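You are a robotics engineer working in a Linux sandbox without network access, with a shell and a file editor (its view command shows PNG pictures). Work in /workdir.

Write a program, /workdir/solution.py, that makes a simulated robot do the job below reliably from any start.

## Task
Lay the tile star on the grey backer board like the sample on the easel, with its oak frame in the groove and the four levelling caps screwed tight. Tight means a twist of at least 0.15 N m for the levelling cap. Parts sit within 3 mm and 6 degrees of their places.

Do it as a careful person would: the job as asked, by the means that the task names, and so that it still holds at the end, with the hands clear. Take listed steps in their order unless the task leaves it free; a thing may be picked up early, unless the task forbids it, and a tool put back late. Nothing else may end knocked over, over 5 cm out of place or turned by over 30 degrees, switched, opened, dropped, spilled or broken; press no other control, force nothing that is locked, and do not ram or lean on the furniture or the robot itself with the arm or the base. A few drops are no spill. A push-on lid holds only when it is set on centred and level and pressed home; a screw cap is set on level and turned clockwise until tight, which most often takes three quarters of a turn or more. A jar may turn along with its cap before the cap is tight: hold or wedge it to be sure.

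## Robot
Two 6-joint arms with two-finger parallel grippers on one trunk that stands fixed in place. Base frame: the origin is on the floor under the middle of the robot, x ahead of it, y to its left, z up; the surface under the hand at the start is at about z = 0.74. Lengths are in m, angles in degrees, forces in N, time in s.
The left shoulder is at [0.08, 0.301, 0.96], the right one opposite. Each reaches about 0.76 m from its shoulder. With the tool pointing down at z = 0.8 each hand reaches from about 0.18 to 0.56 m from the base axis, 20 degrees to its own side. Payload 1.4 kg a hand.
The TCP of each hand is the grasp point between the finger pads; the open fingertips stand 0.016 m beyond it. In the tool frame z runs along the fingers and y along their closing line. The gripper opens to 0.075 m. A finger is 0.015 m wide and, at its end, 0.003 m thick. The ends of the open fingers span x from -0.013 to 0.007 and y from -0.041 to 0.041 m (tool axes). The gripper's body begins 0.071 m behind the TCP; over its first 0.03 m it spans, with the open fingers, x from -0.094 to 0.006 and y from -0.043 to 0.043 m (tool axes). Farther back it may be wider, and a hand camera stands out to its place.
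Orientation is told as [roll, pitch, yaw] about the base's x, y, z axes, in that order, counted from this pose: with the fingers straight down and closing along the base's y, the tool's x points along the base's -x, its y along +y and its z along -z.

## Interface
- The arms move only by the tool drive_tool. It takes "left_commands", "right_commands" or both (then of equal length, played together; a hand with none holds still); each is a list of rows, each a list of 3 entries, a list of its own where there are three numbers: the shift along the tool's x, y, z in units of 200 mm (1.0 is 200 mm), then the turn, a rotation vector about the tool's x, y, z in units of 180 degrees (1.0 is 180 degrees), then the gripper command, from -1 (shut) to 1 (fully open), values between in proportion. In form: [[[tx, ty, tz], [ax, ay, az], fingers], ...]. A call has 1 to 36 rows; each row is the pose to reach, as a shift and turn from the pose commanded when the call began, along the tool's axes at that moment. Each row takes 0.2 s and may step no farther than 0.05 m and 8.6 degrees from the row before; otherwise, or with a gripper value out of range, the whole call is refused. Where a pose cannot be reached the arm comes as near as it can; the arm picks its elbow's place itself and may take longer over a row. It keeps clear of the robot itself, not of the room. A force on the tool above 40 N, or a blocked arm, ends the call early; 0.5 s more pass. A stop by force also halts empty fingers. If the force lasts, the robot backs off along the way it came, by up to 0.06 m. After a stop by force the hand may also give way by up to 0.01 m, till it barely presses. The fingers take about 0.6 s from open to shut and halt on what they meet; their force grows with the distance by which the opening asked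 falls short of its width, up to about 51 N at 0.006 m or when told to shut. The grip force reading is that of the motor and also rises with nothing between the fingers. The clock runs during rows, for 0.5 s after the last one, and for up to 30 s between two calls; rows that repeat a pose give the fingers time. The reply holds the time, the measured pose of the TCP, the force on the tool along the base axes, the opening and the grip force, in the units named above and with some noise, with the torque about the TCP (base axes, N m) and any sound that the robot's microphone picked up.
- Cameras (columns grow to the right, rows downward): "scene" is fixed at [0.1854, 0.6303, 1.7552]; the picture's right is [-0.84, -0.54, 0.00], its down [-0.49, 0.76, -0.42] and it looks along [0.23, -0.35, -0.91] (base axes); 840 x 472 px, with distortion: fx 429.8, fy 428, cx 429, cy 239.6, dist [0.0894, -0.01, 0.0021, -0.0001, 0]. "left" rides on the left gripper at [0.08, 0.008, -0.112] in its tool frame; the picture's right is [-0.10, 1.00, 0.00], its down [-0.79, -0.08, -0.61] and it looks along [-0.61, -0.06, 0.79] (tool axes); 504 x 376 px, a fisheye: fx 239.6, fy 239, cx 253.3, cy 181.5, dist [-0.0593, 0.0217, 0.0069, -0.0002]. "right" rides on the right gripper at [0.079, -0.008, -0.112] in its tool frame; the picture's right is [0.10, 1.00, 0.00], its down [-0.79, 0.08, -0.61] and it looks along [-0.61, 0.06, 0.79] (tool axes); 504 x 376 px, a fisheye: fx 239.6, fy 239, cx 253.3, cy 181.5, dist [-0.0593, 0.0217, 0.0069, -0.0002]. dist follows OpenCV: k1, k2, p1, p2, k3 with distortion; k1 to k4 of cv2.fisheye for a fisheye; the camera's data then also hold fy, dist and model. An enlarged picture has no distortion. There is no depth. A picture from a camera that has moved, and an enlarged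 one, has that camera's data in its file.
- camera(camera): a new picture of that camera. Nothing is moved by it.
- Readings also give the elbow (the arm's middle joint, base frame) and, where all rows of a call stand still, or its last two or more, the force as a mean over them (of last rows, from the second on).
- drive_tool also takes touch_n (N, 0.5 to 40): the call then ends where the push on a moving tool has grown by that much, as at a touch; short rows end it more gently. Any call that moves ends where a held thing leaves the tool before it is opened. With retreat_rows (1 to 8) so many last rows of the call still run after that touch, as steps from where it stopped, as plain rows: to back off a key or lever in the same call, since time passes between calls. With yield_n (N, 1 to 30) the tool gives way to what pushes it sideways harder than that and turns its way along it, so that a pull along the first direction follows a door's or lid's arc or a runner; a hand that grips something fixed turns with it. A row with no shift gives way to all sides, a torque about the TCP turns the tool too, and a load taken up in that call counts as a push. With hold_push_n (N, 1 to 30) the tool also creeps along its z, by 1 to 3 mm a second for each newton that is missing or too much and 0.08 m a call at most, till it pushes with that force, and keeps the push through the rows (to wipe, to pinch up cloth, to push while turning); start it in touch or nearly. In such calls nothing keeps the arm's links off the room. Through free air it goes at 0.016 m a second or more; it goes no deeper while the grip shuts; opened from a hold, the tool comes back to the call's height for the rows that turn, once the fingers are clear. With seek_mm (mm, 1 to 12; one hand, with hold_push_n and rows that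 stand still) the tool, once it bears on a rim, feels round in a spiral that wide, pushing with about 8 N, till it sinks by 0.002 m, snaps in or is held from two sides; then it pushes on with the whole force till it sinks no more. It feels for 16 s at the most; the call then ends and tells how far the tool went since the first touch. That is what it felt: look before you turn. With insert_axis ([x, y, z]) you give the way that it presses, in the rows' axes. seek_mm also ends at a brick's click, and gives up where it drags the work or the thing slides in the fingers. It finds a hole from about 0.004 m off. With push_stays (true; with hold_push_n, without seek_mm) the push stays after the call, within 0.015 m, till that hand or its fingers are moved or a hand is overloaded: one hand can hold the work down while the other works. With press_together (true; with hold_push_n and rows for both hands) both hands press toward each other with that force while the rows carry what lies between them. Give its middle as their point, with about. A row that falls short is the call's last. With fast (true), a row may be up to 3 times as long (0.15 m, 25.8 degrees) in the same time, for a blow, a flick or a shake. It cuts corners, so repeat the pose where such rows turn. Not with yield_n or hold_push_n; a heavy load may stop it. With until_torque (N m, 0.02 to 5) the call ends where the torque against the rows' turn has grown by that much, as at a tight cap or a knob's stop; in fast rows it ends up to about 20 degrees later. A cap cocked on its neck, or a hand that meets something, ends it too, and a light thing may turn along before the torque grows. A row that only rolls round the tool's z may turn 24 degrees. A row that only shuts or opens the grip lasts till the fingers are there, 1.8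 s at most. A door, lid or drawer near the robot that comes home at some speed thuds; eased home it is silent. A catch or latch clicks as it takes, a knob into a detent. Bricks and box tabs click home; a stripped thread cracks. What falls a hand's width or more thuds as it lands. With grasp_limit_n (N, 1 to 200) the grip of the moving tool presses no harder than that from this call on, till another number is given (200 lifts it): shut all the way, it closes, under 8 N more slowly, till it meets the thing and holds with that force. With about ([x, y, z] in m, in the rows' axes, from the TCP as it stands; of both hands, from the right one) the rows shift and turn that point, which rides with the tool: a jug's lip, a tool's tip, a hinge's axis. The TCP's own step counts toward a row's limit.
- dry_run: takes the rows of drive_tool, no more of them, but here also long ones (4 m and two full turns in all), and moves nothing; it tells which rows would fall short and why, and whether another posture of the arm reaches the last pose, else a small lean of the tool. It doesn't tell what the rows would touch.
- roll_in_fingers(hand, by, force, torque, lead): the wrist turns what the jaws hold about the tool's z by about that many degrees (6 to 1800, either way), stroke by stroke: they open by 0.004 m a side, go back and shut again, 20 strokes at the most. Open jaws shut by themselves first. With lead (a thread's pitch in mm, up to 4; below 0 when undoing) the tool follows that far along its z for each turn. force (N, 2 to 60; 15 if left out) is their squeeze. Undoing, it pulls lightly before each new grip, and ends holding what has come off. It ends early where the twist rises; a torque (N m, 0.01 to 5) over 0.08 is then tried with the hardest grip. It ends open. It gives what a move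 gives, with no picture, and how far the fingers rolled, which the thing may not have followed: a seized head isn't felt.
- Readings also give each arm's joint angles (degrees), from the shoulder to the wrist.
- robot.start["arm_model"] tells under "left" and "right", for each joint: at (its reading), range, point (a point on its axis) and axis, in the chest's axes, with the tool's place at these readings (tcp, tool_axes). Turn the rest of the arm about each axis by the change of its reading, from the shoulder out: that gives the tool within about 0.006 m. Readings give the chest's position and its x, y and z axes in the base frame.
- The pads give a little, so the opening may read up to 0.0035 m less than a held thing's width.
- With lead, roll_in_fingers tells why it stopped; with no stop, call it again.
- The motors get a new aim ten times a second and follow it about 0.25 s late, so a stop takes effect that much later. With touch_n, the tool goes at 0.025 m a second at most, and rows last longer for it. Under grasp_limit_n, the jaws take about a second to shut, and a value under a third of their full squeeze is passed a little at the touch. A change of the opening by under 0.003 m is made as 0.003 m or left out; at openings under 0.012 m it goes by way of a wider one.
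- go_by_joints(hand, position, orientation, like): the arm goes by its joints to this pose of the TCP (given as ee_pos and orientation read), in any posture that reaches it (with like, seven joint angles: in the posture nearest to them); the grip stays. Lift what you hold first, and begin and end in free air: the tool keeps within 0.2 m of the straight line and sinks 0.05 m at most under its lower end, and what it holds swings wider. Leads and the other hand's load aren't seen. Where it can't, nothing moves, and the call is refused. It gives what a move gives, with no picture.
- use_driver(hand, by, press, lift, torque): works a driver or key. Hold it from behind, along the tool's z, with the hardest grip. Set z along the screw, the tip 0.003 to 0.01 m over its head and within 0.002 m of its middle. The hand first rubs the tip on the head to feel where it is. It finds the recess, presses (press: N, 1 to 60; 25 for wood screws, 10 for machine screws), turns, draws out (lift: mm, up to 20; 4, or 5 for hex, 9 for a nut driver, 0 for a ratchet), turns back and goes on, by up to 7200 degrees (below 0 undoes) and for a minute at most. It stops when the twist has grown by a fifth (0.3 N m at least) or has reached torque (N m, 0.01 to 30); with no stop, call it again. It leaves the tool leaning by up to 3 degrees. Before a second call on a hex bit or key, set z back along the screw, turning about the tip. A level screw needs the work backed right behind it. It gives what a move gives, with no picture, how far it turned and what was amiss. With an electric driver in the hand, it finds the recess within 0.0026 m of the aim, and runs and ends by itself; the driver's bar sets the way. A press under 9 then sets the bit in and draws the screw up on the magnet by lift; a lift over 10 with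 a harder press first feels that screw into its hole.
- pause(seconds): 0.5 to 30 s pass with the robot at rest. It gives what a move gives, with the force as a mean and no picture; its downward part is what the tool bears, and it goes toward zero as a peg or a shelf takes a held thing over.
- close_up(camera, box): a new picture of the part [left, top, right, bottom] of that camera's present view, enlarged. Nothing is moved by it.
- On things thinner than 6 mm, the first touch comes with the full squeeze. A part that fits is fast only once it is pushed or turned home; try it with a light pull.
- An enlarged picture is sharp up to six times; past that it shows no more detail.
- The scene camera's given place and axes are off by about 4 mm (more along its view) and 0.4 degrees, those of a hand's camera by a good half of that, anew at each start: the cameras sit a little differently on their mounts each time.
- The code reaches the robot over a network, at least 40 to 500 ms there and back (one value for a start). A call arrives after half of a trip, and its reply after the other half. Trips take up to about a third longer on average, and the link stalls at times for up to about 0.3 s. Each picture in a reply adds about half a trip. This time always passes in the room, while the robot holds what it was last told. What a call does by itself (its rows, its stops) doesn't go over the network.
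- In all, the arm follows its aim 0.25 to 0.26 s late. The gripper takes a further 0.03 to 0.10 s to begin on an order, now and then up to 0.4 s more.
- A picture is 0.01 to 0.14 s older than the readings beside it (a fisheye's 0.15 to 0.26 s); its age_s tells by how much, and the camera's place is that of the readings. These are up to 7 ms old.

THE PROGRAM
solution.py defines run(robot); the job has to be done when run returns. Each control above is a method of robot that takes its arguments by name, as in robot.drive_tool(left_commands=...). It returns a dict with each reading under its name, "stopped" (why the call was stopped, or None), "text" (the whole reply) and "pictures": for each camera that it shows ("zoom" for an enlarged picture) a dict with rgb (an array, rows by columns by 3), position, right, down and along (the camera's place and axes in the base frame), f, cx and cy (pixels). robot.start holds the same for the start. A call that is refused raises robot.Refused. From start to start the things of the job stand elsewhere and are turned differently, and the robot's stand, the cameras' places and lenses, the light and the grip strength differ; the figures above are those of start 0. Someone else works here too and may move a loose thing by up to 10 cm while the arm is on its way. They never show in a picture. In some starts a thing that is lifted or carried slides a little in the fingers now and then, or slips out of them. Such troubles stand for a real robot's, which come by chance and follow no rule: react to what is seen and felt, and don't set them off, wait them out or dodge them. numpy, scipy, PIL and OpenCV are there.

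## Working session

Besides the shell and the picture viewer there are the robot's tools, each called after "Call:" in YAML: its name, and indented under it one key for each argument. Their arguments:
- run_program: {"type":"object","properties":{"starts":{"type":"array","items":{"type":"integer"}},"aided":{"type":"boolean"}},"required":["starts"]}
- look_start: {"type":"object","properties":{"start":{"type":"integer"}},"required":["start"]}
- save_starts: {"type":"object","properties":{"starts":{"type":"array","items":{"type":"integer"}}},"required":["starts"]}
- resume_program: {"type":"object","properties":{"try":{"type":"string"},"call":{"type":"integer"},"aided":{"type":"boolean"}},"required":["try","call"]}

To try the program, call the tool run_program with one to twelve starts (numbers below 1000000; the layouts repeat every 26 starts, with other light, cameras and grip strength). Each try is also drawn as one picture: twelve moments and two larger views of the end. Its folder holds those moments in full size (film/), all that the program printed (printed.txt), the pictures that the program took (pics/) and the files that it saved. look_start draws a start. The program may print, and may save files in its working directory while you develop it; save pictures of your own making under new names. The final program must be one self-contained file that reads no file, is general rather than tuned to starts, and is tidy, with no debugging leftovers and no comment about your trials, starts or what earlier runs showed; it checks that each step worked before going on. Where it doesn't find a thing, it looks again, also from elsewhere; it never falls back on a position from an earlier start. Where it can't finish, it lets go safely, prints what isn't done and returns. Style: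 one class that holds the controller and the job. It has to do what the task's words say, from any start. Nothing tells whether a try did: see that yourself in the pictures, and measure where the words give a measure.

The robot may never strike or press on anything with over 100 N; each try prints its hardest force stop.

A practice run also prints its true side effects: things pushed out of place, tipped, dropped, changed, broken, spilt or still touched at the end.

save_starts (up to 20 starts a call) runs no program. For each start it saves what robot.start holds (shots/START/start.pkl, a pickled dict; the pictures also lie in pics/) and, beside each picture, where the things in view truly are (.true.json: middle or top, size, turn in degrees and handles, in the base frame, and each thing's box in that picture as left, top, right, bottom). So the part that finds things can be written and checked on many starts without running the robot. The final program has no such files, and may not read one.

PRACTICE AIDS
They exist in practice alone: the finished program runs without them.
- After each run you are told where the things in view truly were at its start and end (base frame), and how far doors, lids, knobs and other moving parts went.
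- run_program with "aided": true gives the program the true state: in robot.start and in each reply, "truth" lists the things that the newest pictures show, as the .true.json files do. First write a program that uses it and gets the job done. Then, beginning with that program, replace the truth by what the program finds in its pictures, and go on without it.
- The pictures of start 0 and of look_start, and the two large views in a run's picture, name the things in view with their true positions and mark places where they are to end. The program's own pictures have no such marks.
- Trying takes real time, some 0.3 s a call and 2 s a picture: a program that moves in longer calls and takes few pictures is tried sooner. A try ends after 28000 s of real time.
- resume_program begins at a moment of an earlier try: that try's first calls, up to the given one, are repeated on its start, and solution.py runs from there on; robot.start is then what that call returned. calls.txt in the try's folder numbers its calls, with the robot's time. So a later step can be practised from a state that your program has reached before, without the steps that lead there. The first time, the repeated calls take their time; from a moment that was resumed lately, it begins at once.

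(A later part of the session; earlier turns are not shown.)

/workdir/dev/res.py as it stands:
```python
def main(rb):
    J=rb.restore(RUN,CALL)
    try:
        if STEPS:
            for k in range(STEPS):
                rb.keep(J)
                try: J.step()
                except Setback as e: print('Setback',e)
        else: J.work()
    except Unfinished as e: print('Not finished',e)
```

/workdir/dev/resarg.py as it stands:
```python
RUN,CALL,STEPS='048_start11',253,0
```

View /workdir/v/a.png

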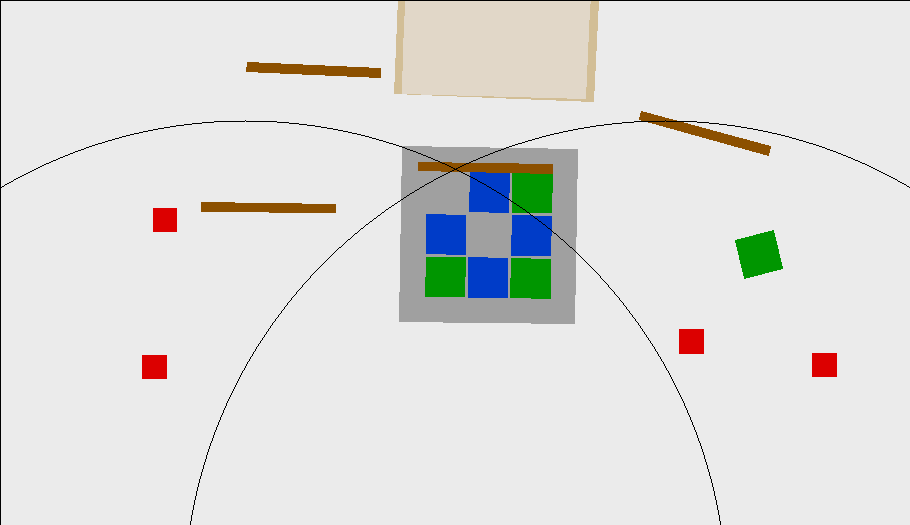

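```bash
cd /workdir && wc -l src/*.py && cat t73.py && cat rb.sh rs.sh build.sh
```

```text
   227 src/a_head.py
   153 src/b_shapes.py
   632 src/c_see.py
   152 src/d_move.py
   409 src/e_plan.py
    89 src/f_start.py
   293 src/g_hold.py
   171 src/h_job.py
     4 src/z_run.py
  2130 total
from dev.off import *
run,call=sys.argv[1],int(sys.argv[2])
K=pickle.load(open(f'runs/{run}/keep.pkl','rb'));print(sorted(K)[-8:]);J=TileStar.__new__(TileStar);J.__dict__.update(pickle.loads(K[call][1]));J.robot=Fake([(0,0,0)])
cv2.imwrite('v/a.png',topview(J,sc=700))
#!/bin/bash
# rb.sh run call [steps]: build a resume program
cd /workdir; echo "RUN,CALL,STEPS='$1',$2,${3:-0}" > dev/resarg.py; ./build.sh dev/resarg.py dev/res.py; python3 -c "
import pickle;print(sorted(pickle.load(open('runs/$1/keep.pkl','rb'))))"
#!/bin/bash
# rs.sh run [from] [to]: short digest of say.txt (uneventful seats are counted only)
python3 - "$@" <<'P'
import sys,re
a=sys.argv[1:]+[0,9999][len(sys.argv)-2:];out=[]
for l in open(f'/workdir/runs/{a[0]}/say.txt'):
    w=l.split()
    if not w or not w[0].isdigit() or not int(a[1])<=int(w[0])<=int(a[2]): continue
    l=re.sub(r'(\.\d\d)\d{3,}',r'\1',re.sub(r'\[ ','[',' '.join(w)))
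    if w[1] in('seen','down','held','board'): continue
    if w[1]=='SEAT': out.append(f'{w[0]}:{w[2][0]}{w[3]}{w[4][0].upper()}')
    elif w[1]=='trim': out.append('~'+w[2])
    elif w[1]=='miss': out.append('.')
    elif w[1]=='stop': out.append('t'+w[3])
    elif w[1]=='END': out+=[x for x in w[2:] if '!' in x]
    elif w[1]=='INSPECT':
        n=[x for x in w[3:]];sc=min(n,key=lambda x:float(x[3:7]),default='');z=max(n,key=lambda x:int(x.rstrip('!').split(',')[-1]),default='')
        out.append(f'<{w[0]} INS{w[2]} '+' '.join(dict.fromkeys([sc,z]+[x for x in n if '!' in x]))+'>')
    else: out.append('<'+l[:130]+'>')
print(a[0],' '.join(out).replace(' .','.'))
P
#!/bin/bash
# build.sh [experiment]: final program, or program + dev wrapper + experiment
cd /workdir
if [ -z "$1" ]; then cat src/[a-z]_*.py > solution.py; else cat src/[a-y]_*.py dev/wrap.py "$@" > solution.py; fi
python3 -m py_compile solution.py
```

```bash
cd /workdir && cat src/a_head.py src/b_shapes.py
```

```text
"""Lay the tile star on the backer board, frame it and screw on the levelling caps.

Lengths are in metres and angles in radians. Poses are 4 x 4 matrices in the base frame.
A part's own frame has its origin under its middle; the board's lies on top of its bed.
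"""
from contextlib import suppress
from functools import cache
from itertools import product
from types import SimpleNamespace

import cv2
import numpy as np
from scipy.spatial.transform import Rotation

MM = 0.001
DEG = np.pi / 180
UP = np.array([0.0, 0.0, 1.0])

# The arms and their cameras.
SIDE = {"left": 1, "right": -1}
DOWN = np.diag([-1.0, 1.0, -1.0])
UPPER_ARM = 0.264
FOREARM = np.array([0.245, 0.0, 0.06])
WRIST = 0.074
HAND = np.array([-0.044, 0.0, -0.1663])
JOINT_LOW = np.array([-148, -88, 2, -88, -88, -118]) * DEG
JOINT_HIGH = np.array([148, 118, 175, 88, 88, 118]) * DEG
OPEN = 75 * MM
TIP = 15.5 * MM
WIDE_VIEW = [100, 0, 405, 250]
FINGER_VIEW = [170, 100, 336, 266]
NEAR_VIEW = [130, 20, 375, 265]

# The board and the parts.
TABLE = 0.74
BED_HEIGHT = 16.5 * MM
PITCH = 61 * MM
THREAD = 4 * MM
THREAD_TURN = 4 * 2 * np.pi
TIGHT = 0.45
SAMPLE_HEIGHT = 0.157
SAMPLE_TILT = 60 * DEG
TILES = ("blue", "green")
NAME = {"blue": "blue tile", "green": "green tile", "strip": "frame strip", "cap": "levelling cap"}
LAID_TILE = np.array([(-23, -23, 0), (23, 23, 10)]) * MM
STRIP_TILTS = (5 * DEG, 8 * DEG)
STEEP = 19 * DEG
CAGE = 21.7 * MM
HOVER = 35 * MM

# What there is to know of each kind of part. A strip or cap that lies on its side is a kind of its own.
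KINDS = ("blue", "green", "strip", "cap", "fallen strip", "fallen cap")
SIZE = dict(zip(KINDS, np.array([(56, 56, 10), (56, 56, 10), (191, 12, 24), (33, 33, 22), (191, 24, 12), (40, 33, 33)]) * MM))
SYMMETRY = dict(zip(KINDS, (1, 1, 2, 16, 2, 1)))
WEIGHT = dict(zip(KINDS, (0.75, 0.75, 0.35, 0.1, 0.35, 0.1)))
GRIP_HEIGHT = dict(zip(KINDS, np.array([3, 3, 17, 10.5, 3, 9]) * MM))
OPENING = dict(zip(KINDS, np.array([75, 75, 34, 50, 50, 58]) * MM))
HELD_OPENING = dict(zip(KINDS, np.array([55, 55, 11, 24, 23, 32]) * MM))
RELEASE = dict(zip(KINDS, np.array([59.5, 59.5, 22, 36, 31, 46]) * MM))
AWKWARD = dict(zip(KINDS, (6.0, 6.0, 20.0, 6.0, 20.0, 20.0)))
LAID_FIT = {"blue": 0.63, "green": 0.63, "strip": 0.58, "cap": 0.55}
WARMTH = {"strip": 1.2, "cap": 1.8}
LEEWAY = dict(zip(KINDS, np.array([(6.5, 6.5, 5), (6.5, 6.5, 5), (7, 4, 5), (4.5, 4.5, 9)]) * MM))
GOOD_FIT = dict(zip(KINDS, (0.75, 0.75, 0.6, 0.55, 0.6, 0.55)))


def rx(angle):
    c, s = np.cos(angle), np.sin(angle)
    return np.array([[1, 0, 0], [0, c, -s], [0, s, c]])


def ry(angle):
    c, s = np.cos(angle), np.sin(angle)
    return np.array([[c, 0, s], [0, 1, 0], [-s, 0, c]])


def rz(angle):
    c, s = np.cos(angle), np.sin(angle)
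    return np.array([[c, -s, 0], [s, c, 0], [0, 0, 1]])


def pose(turn=np.eye(3), place=(0, 0, 0)):
    result = np.eye(4)
    result[:3, :3], result[:3, 3] = turn, place
    return result


def shift(x=0.0, y=0.0, z=0.0):
    return pose(place=(x, y, z))


def turned(turn, pivot):
    """A turn about a point."""
    return pose(turn, pivot - turn @ pivot)


def flat(place, z, yaw):
    """A level pose."""
    return pose(rz(yaw), (place[0], place[1], z))


def inverse(frame):
    return pose(frame[:3, :3].T, -frame[:3, :3].T @ frame[:3, 3])


def apply(frame, points):
    return np.asarray(points) @ frame[:3, :3].T + frame[:3, 3]


def yaw_of(frame):
    return np.arctan2(frame[1, 0], frame[0, 0])


def from_twist(twist):
    """The pose of a rotation vector and a shift."""
    return pose(cv2.Rodrigues(np.asarray(twist[:3], float))[0], twist[3:])


def to_twist(frame):
    return np.r_[Rotation.from_matrix(frame[:3, :3]).as_rotvec(), frame[:3, 3]]


def unit(vectors):
    return vectors / (np.linalg.norm(vectors, axis=-1, keepdims=True) + 1e-12)


def arm_chain(hand, q):
    """The joints' points and axes, and the tool's pose, at the joint angles q."""
    base = np.array([0.06, 0.3 * SIDE[hand], 0.96])
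    swing = rz(q[0])
    shoulder = base + swing[:, 0] * 0.02
    elbow = shoulder + swing @ ry(q[1])[:, 2] * UPPER_ARM
    wrist = elbow + swing @ ry(q[1] + q[2] - np.pi / 2) @ FOREARM
    pitched = swing @ ry(q[1] + q[2] + q[3] - np.pi)
    centre = wrist - pitched[:, 2] * WRIST
    spun = pitched @ rx(q[4]) @ rz(q[5])
    points = np.array([base, shoulder, elbow, wrist, centre, centre])
    axes = np.array([UP, swing[:, 1], swing[:, 1], swing[:, 1], pitched[:, 0], spun[:, 2]])
    return points, axes, pose(spun @ DOWN, centre + spun @ HAND)


def arm_joints(hand, tool):
    """The joint angles for a tool pose; beyond reach, those of the stretched arm. Also the reach to spare."""
    spun = tool[:3, :3] @ DOWN
    centre = tool[:3, 3] - spun @ HAND - [0.06, 0.3 * SIDE[hand], 0.96]
    swing = np.arctan2(centre[1], centre[0])
    spun = rz(-swing) @ spun
    roll, pitch = -np.arcsin(np.clip(spun[1, 2], -1, 1)), np.arctan2(spun[0, 2], spun[2, 2])
    rest = rx(-roll) @ ry(-pitch) @ spun
    out = np.hypot(centre[0], centre[1]) - 0.02 + WRIST * np.sin(pitch)
    up = centre[2] + WRIST * np.cos(pitch)
    fore, span = np.hypot(FOREARM[0], FOREARM[2]), np.hypot(out, up)
    bend = np.arccos(np.clip((span**2 - UPPER_ARM**2 - fore**2) / (2 * UPPER_ARM * fore), -1, 1))
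    lift = np.arctan2(out, up) - np.arctan2(fore * np.sin(bend), UPPER_ARM + fore * np.cos(bend))
    elbow = bend + np.arctan2(FOREARM[2], FOREARM[0])
    q = [swing, lift, elbow, pitch + np.pi - lift - elbow, roll, np.arctan2(rest[1, 0], rest[0, 0])]
    return np.array(q), UPPER_ARM + fore - span


def outline(lines, spacing, fewest=1):
    """Points along edges. A line is (start, end, normal, normal), with the normals of its two faces."""
    rows = []
    for start, end, first, second in lines:
        start, end = np.array(start) * MM, np.array(end) * MM
        count = max(fewest, round(np.linalg.norm(end - start) / spacing))
        for part in (np.arange(count) + 0.5) / count:
            rows.append([start + (end - start) * part, unit(end - start), first, second])
    return np.array(rows, float)


def rectangle(x, y, z, foot=False):
    """The edges of a level rectangle with the half sides x and y (mm): a box's top, or its foot."""
    corners = [(x, -y, z), (x, y, z), (-x, y, z), (-x, -y, z)]
    normals = [rz(k * np.pi / 2)[:, 0] for k in range(4)]
    return [(corners[k], corners[(k + 1) % 4], normals[k], -UP if foot else UP) for k in range(4)]


def circle(radius, z, count, foot=False):
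    lines = []
    for angle in np.arange(count) * 2 * np.pi / count:
        out, along = rz(angle)[:, 0], rz(angle)[:, 1]
        point = out * radius + UP * z
        lines.append((point - along, point + along, out, -UP if foot else UP))
    return lines


def moved_edges(frame, edges):
    return edges @ frame[:3, :3].T + np.outer([1, 0, 0, 0], frame[:3, 3])


def fingertip_lines():
    """The outlines of the open fingertips as the hand's camera sees them."""
    corners = np.array([(6.1, 47.3, -20), (6.1, 43.4, -2), (6.1, 40.4, 15.5), (6.1, 37.5, 15.5), (-5, 37.5, 15.5),
                        (-18.5, 37.5, 0), (-28.4, 37.5, -16)])
    return [(start * [1, side, 1], end * [1, side, 1], -UP, -UP)
            for side in (1, -1) for start, end in zip(corners, corners[1:])]


def strip_lines(x=95.4, y=5.9, z=24):
    uprights = [((a * x, b * y, 0), (a * x, b * y, z), (a, 0, 0), (0, b, 0)) for a, b in product((1, -1), repeat=2)]
    return rectangle(x, y, z) + rectangle(x, y, 0, foot=True) + uprights


def sample_lines():
    """The edges of the finished star."""
    lines = rectangle(125, 125, 0) + rectangle(102, 102, 19) + rectangle(90, 90, 19)
    pattern = [((38, 25.5, 10), (89, 0, 10)), ((38, -25.5, 10), (89, 0, 10)), ((33, 89, 10), (89, 33, 10))]
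    return lines + [(rz(k * np.pi / 2) @ start, rz(k * np.pi / 2) @ end, UP, UP)
                    for k in range(4) for start, end in pattern] * 2


EDGES = {
    "fingers": outline(fingertip_lines(), 2 * MM),
    "sample": outline(sample_lines(), 12 * MM),
    "board": outline(
        rectangle(28, 28, 10) * 2 + rectangle(89.5, 89.5, 0) + rectangle(102.5, 102.5, 0) + rectangle(125, 125, 0),
        10 * MM),
    "blue": outline(rectangle(28, 28, 10) + [((-28, s, 10), (28, 0, 10), UP, UP) for s in (-28, 28)], 5 * MM),
    "green": outline(rectangle(28, 28, 10) + [((-28, 28, 10), (28, -28, 10), UP, UP)], 5 * MM),
    "strip": outline(strip_lines(), 6 * MM, 6),
    "cap": outline(circle(12.5, 22.1, 28) + circle(2.85, 22.1, 10) + circle(16.3, 0, 28, foot=True), 4 * MM),
}

# How a part lies in the frame of its fallen kind, and the turn from which a fallen cap tips onto its foot.
LYING = {"strip": pose(rx(90 * DEG), (0, 12 * MM, 6 * MM)), "cap": pose(ry(103 * DEG), (-2.4 * MM, 0, 17.2 * MM))}
TIPPING = turned(ry(-68 * DEG), np.array([-6 * MM, 0, 0]))
EDGES |= {"fallen " + kind: moved_edges(frame, EDGES[kind]) for kind, frame in LYING.items()}


def block(frame, low, high):
    """A solid box between two corners given in a frame, as (pose of its middle, half sides)."""
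    low, high = np.array(low, float), np.array(high, float)
    return frame @ shift(*(low + high) / 2), (high - low) / 2


def part_block(kind, frame):
    size = SIZE[kind]
    return block(frame, size * [-0.5, -0.5, 0], size * [0.5, 0.5, 1])


def middle_of(kind, frame):
    return apply(frame, SIZE[kind] * [0, 0, 0.5])


def settled(kind, frame):
    """The kind and pose under which to list a part: top side up if it has two, and exact where it rests on the table."""
    if kind in LYING and abs(frame[2, 2]) < 0.7:
        spins = np.arange(0, 360, 180 if kind == "strip" else 1) * DEG
        frames = [frame @ pose(rz(spin)) @ inverse(LYING[kind]) for spin in spins]
        kind, frame = "fallen " + kind, max(frames, key=lambda each: each[2, 2])
    if kind == "strip" and frame[2, 2] < 0:
        frame = frame @ turned(rx(np.pi), SIZE[kind] * [0, 0, 0.5])
    level = frame[2, 2] > 0.995 and np.abs(apply(frame, FOOTPRINT[kind])[:, 2] - TABLE).max() < 4.5 * MM
    return kind, flat(frame[:2, 3], TABLE, yaw_of(frame)) if level else frame


def hidden(points, eye, blocks):
    """Which points lie behind one of the blocks, seen from the eye."""
    result = np.zeros(len(points), bool)
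    for frame, half in blocks:
        into = inverse(frame)
        start = apply(into, points)
        ray = apply(into, eye) - start + 1e-9
        first, second = (-half - start) / ray, (half - start) / ray
        enter, leave = np.minimum(first, second).max(1), np.maximum(first, second).min(1)
        result |= (leave > np.maximum(enter, 0.02)) & (enter < 1)
    return result


def gaps(points, blocks):
    """How far each point lies outside the nearest of the blocks."""
    if not len(blocks) or not len(points):
        return np.ones(len(points))
    frames, halves = np.array([frame for frame, _ in blocks]), np.array([half for _, half in blocks])
    out = np.abs((points - frames[:, None, :3, 3]) @ frames[:, :3, :3]) - halves[:, None]
    return (np.linalg.norm(np.maximum(out, 0), axis=2) + np.minimum(out.max(2), 0)).min(0)


def shell(low, high, spacing):
    """Points on the faces of a box."""
    axes = [np.linspace(a, b, int((b - a) / spacing) + 2) for a, b in zip(low, high)]
    points = np.array(list(product(*axes)))
    return points[np.any((points == low) | (points == high), axis=1)]


# Sections of a finger: the tool's z, the x of its sloping back, and its thickness.
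FINGER = np.array([(-75, -94, 28), (-62, -94, 28), (-40, -58, 18), (-20, -33, 10), (0, -19, 5.7), (TIP / MM, -5, 3)]) * MM


def finger_hulls(opening):
    """The corners of the convex pieces that make up the fingers, in the tool's frame."""
    return np.array([[(x, side * (opening / 2 + y), z) for z, back, thick in FINGER[k:k + 2]
                      for x in (6.5 * MM, back) for y in (0, thick)]
                     for side, k in product((1, -1), range(len(FINGER) - 1))])


def finger_points():
    """Points on both shut fingers, and the side to which each opens."""
    rows = []
    for z in TIP - np.r_[0:24:4, 24:80:9] * MM:
        back, thick = (np.interp(z, FINGER[:, 0], FINGER[:, k]) for k in (1, 2))
        rows += [(x, side * y, z, side) for x in np.linspace(back, 6.2 * MM, 4 + int(-back / 0.012))
                 for y in (0, thick) for side in (1, -1)]
    return np.array(rows)


BODY = [block(np.eye(4), (-0.1, -0.44, 0), (0.165, 0.44, 0.865)), block(np.eye(4), (-0.1, -0.37, 0), (0.12, 0.37, 1.02))]
FINGER_POINTS = finger_points()
PALM_POINTS = shell((-0.094, -0.046, -0.13), (0.008, 0.046, -0.064), 0.018)
CAMERA_POINTS = shell((-0.021, -0.021, -0.04), (0.021, 0.021, 0.002), 0.012)
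PART_POINTS = {kind: shell(size * [-0.5, -0.5, 0], size * [0.5, 0.5, 1], 0.011) for kind, size in SIZE.items()}
PART_POINTS["cap"] = np.array([point for point, *_ in circle(16.5, 0, 12) + circle(12.5, 22, 12)]) * MM
PART_POINTS["fallen cap"] = apply(LYING["cap"], PART_POINTS["cap"])
FOOTPRINT = {kind: points[points[:, 2] < 1 * MM] for kind, points in PART_POINTS.items()}
SLOT = {
    "blue": shift(PITCH),
    "green": shift(PITCH, PITCH),
    "strip": shift(96 * MM, 6.25 * MM, -5 * MM) @ pose(rz(np.pi / 2)),
    "cap": shift(PITCH / 2, PITCH / 2, 10 * MM),
}


def gravity_torques(points, axes, tool):
    """A rough measure of the load on each joint, in N m."""
    centres = np.array([(points[1] + points[2]) / 2, (points[2] + points[3]) / 2, (points[3] + points[4]) / 2,
                        points[4], apply(tool, [-0.04, 0, -0.09])])
    weights = -9.81 * np.array([1.5, 1.0, 0.45, 0.4, 0.6])
    arms = centres[None] - points[:, None]
    moments = (arms[..., 1] * axes[:, :1] - arms[..., 0] * axes[:, 1:2]) * weights
    return (moments * (np.arange(1, 6) >= np.arange(6)[:, None])).sum(1)


# What calibration finds for each arm: joint offsets, the camera mount's twist, sag under load,
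# play in the base joint and the shift of the arm's base.
OFFSET, MOUNT, SAG, PLAY, BASE = slice(0, 6), slice(6, 12), slice(12, 18), 18, slice(19, 22)
ERROR_USUAL = np.r_[np.array([0, -1.8, 1.7, 1, 0, 0]) * DEG, np.zeros(6),
                    np.array([0, 0.11, -0.18, 0.89, 1.8, 0]) * DEG, 0.14 * DEG, np.array([8, 0, 0]) * MM]
ERROR_SPREAD = np.r_[np.array([0.5, 0.8, 0.8, 3, 2, 3]) * DEG, [0.3 * DEG] * 3, [3 * MM] * 3,
                     np.array([0.01, 0.04, 0.08, 0.15, 0.3, 0.1]) * DEG, 0.03 * DEG, np.array([12, 4, 8]) * MM]
STIFFNESS = np.array([80, 80, 80, 20, 10, 10])
FRICTION = np.array([0.16, 0.34, 0.17, 0.2, 0.23, 0.22]) * DEG

# Views of the table: bearing (degrees, outward), radius, height and lean (degrees) of the tool.
SURVEY = [(-25, 0.31, 0.97, -2), (-18, 0.48, 0.93, 22), (10, 0.48, 0.93, 22), (38, 0.48, 0.93, 22), (25, 0.31, 0.97, -2)]


class Setback(Exception):
    """A step did not work and has to be planned anew."""


class Unfinished(Exception):
    """The job cannot go on."""


class TileStar:
    """Sees, plans and moves, and with that lays the tile star."""

    def __init__(self, robot):
        self.robot = robot
        self.arms = {}
        for hand in SIDE:
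            tool = self.tool_reading(robot.start, hand)
            self.arms[hand] = SimpleNamespace(
                mount=inverse(tool) @ self.camera_reading(robot.start["pictures"][hand]),
                error=ERROR_USUAL.copy(), usual=ERROR_USUAL.copy(), spread=ERROR_SPREAD.copy(),
                q=arm_joints(hand, tool)[0], aim=tool, in_sync=False, play=0.0,
                opening=OPEN, grip=1.0, held=None, parked=False)
        self.sightings = []
        self.board = None
        self.easel = None
        self.parts = []
        self.extent = np.array([(-0.125, -0.125), (0.125, 0.125)])
        self.doubts = []
        self.failures = []
        self.inspected = False
        self.suspect = False
        self.notes = []
        self.slots = [SimpleNamespace(kind=kind, quarter=quarter, frame=pose(rz(quarter * np.pi / 2)) @ frame,
                                      part=None, early=False, turned=0.0, tight=False, doubted=0)
                      for kind, frame in SLOT.items() for quarter in range(4)]
```

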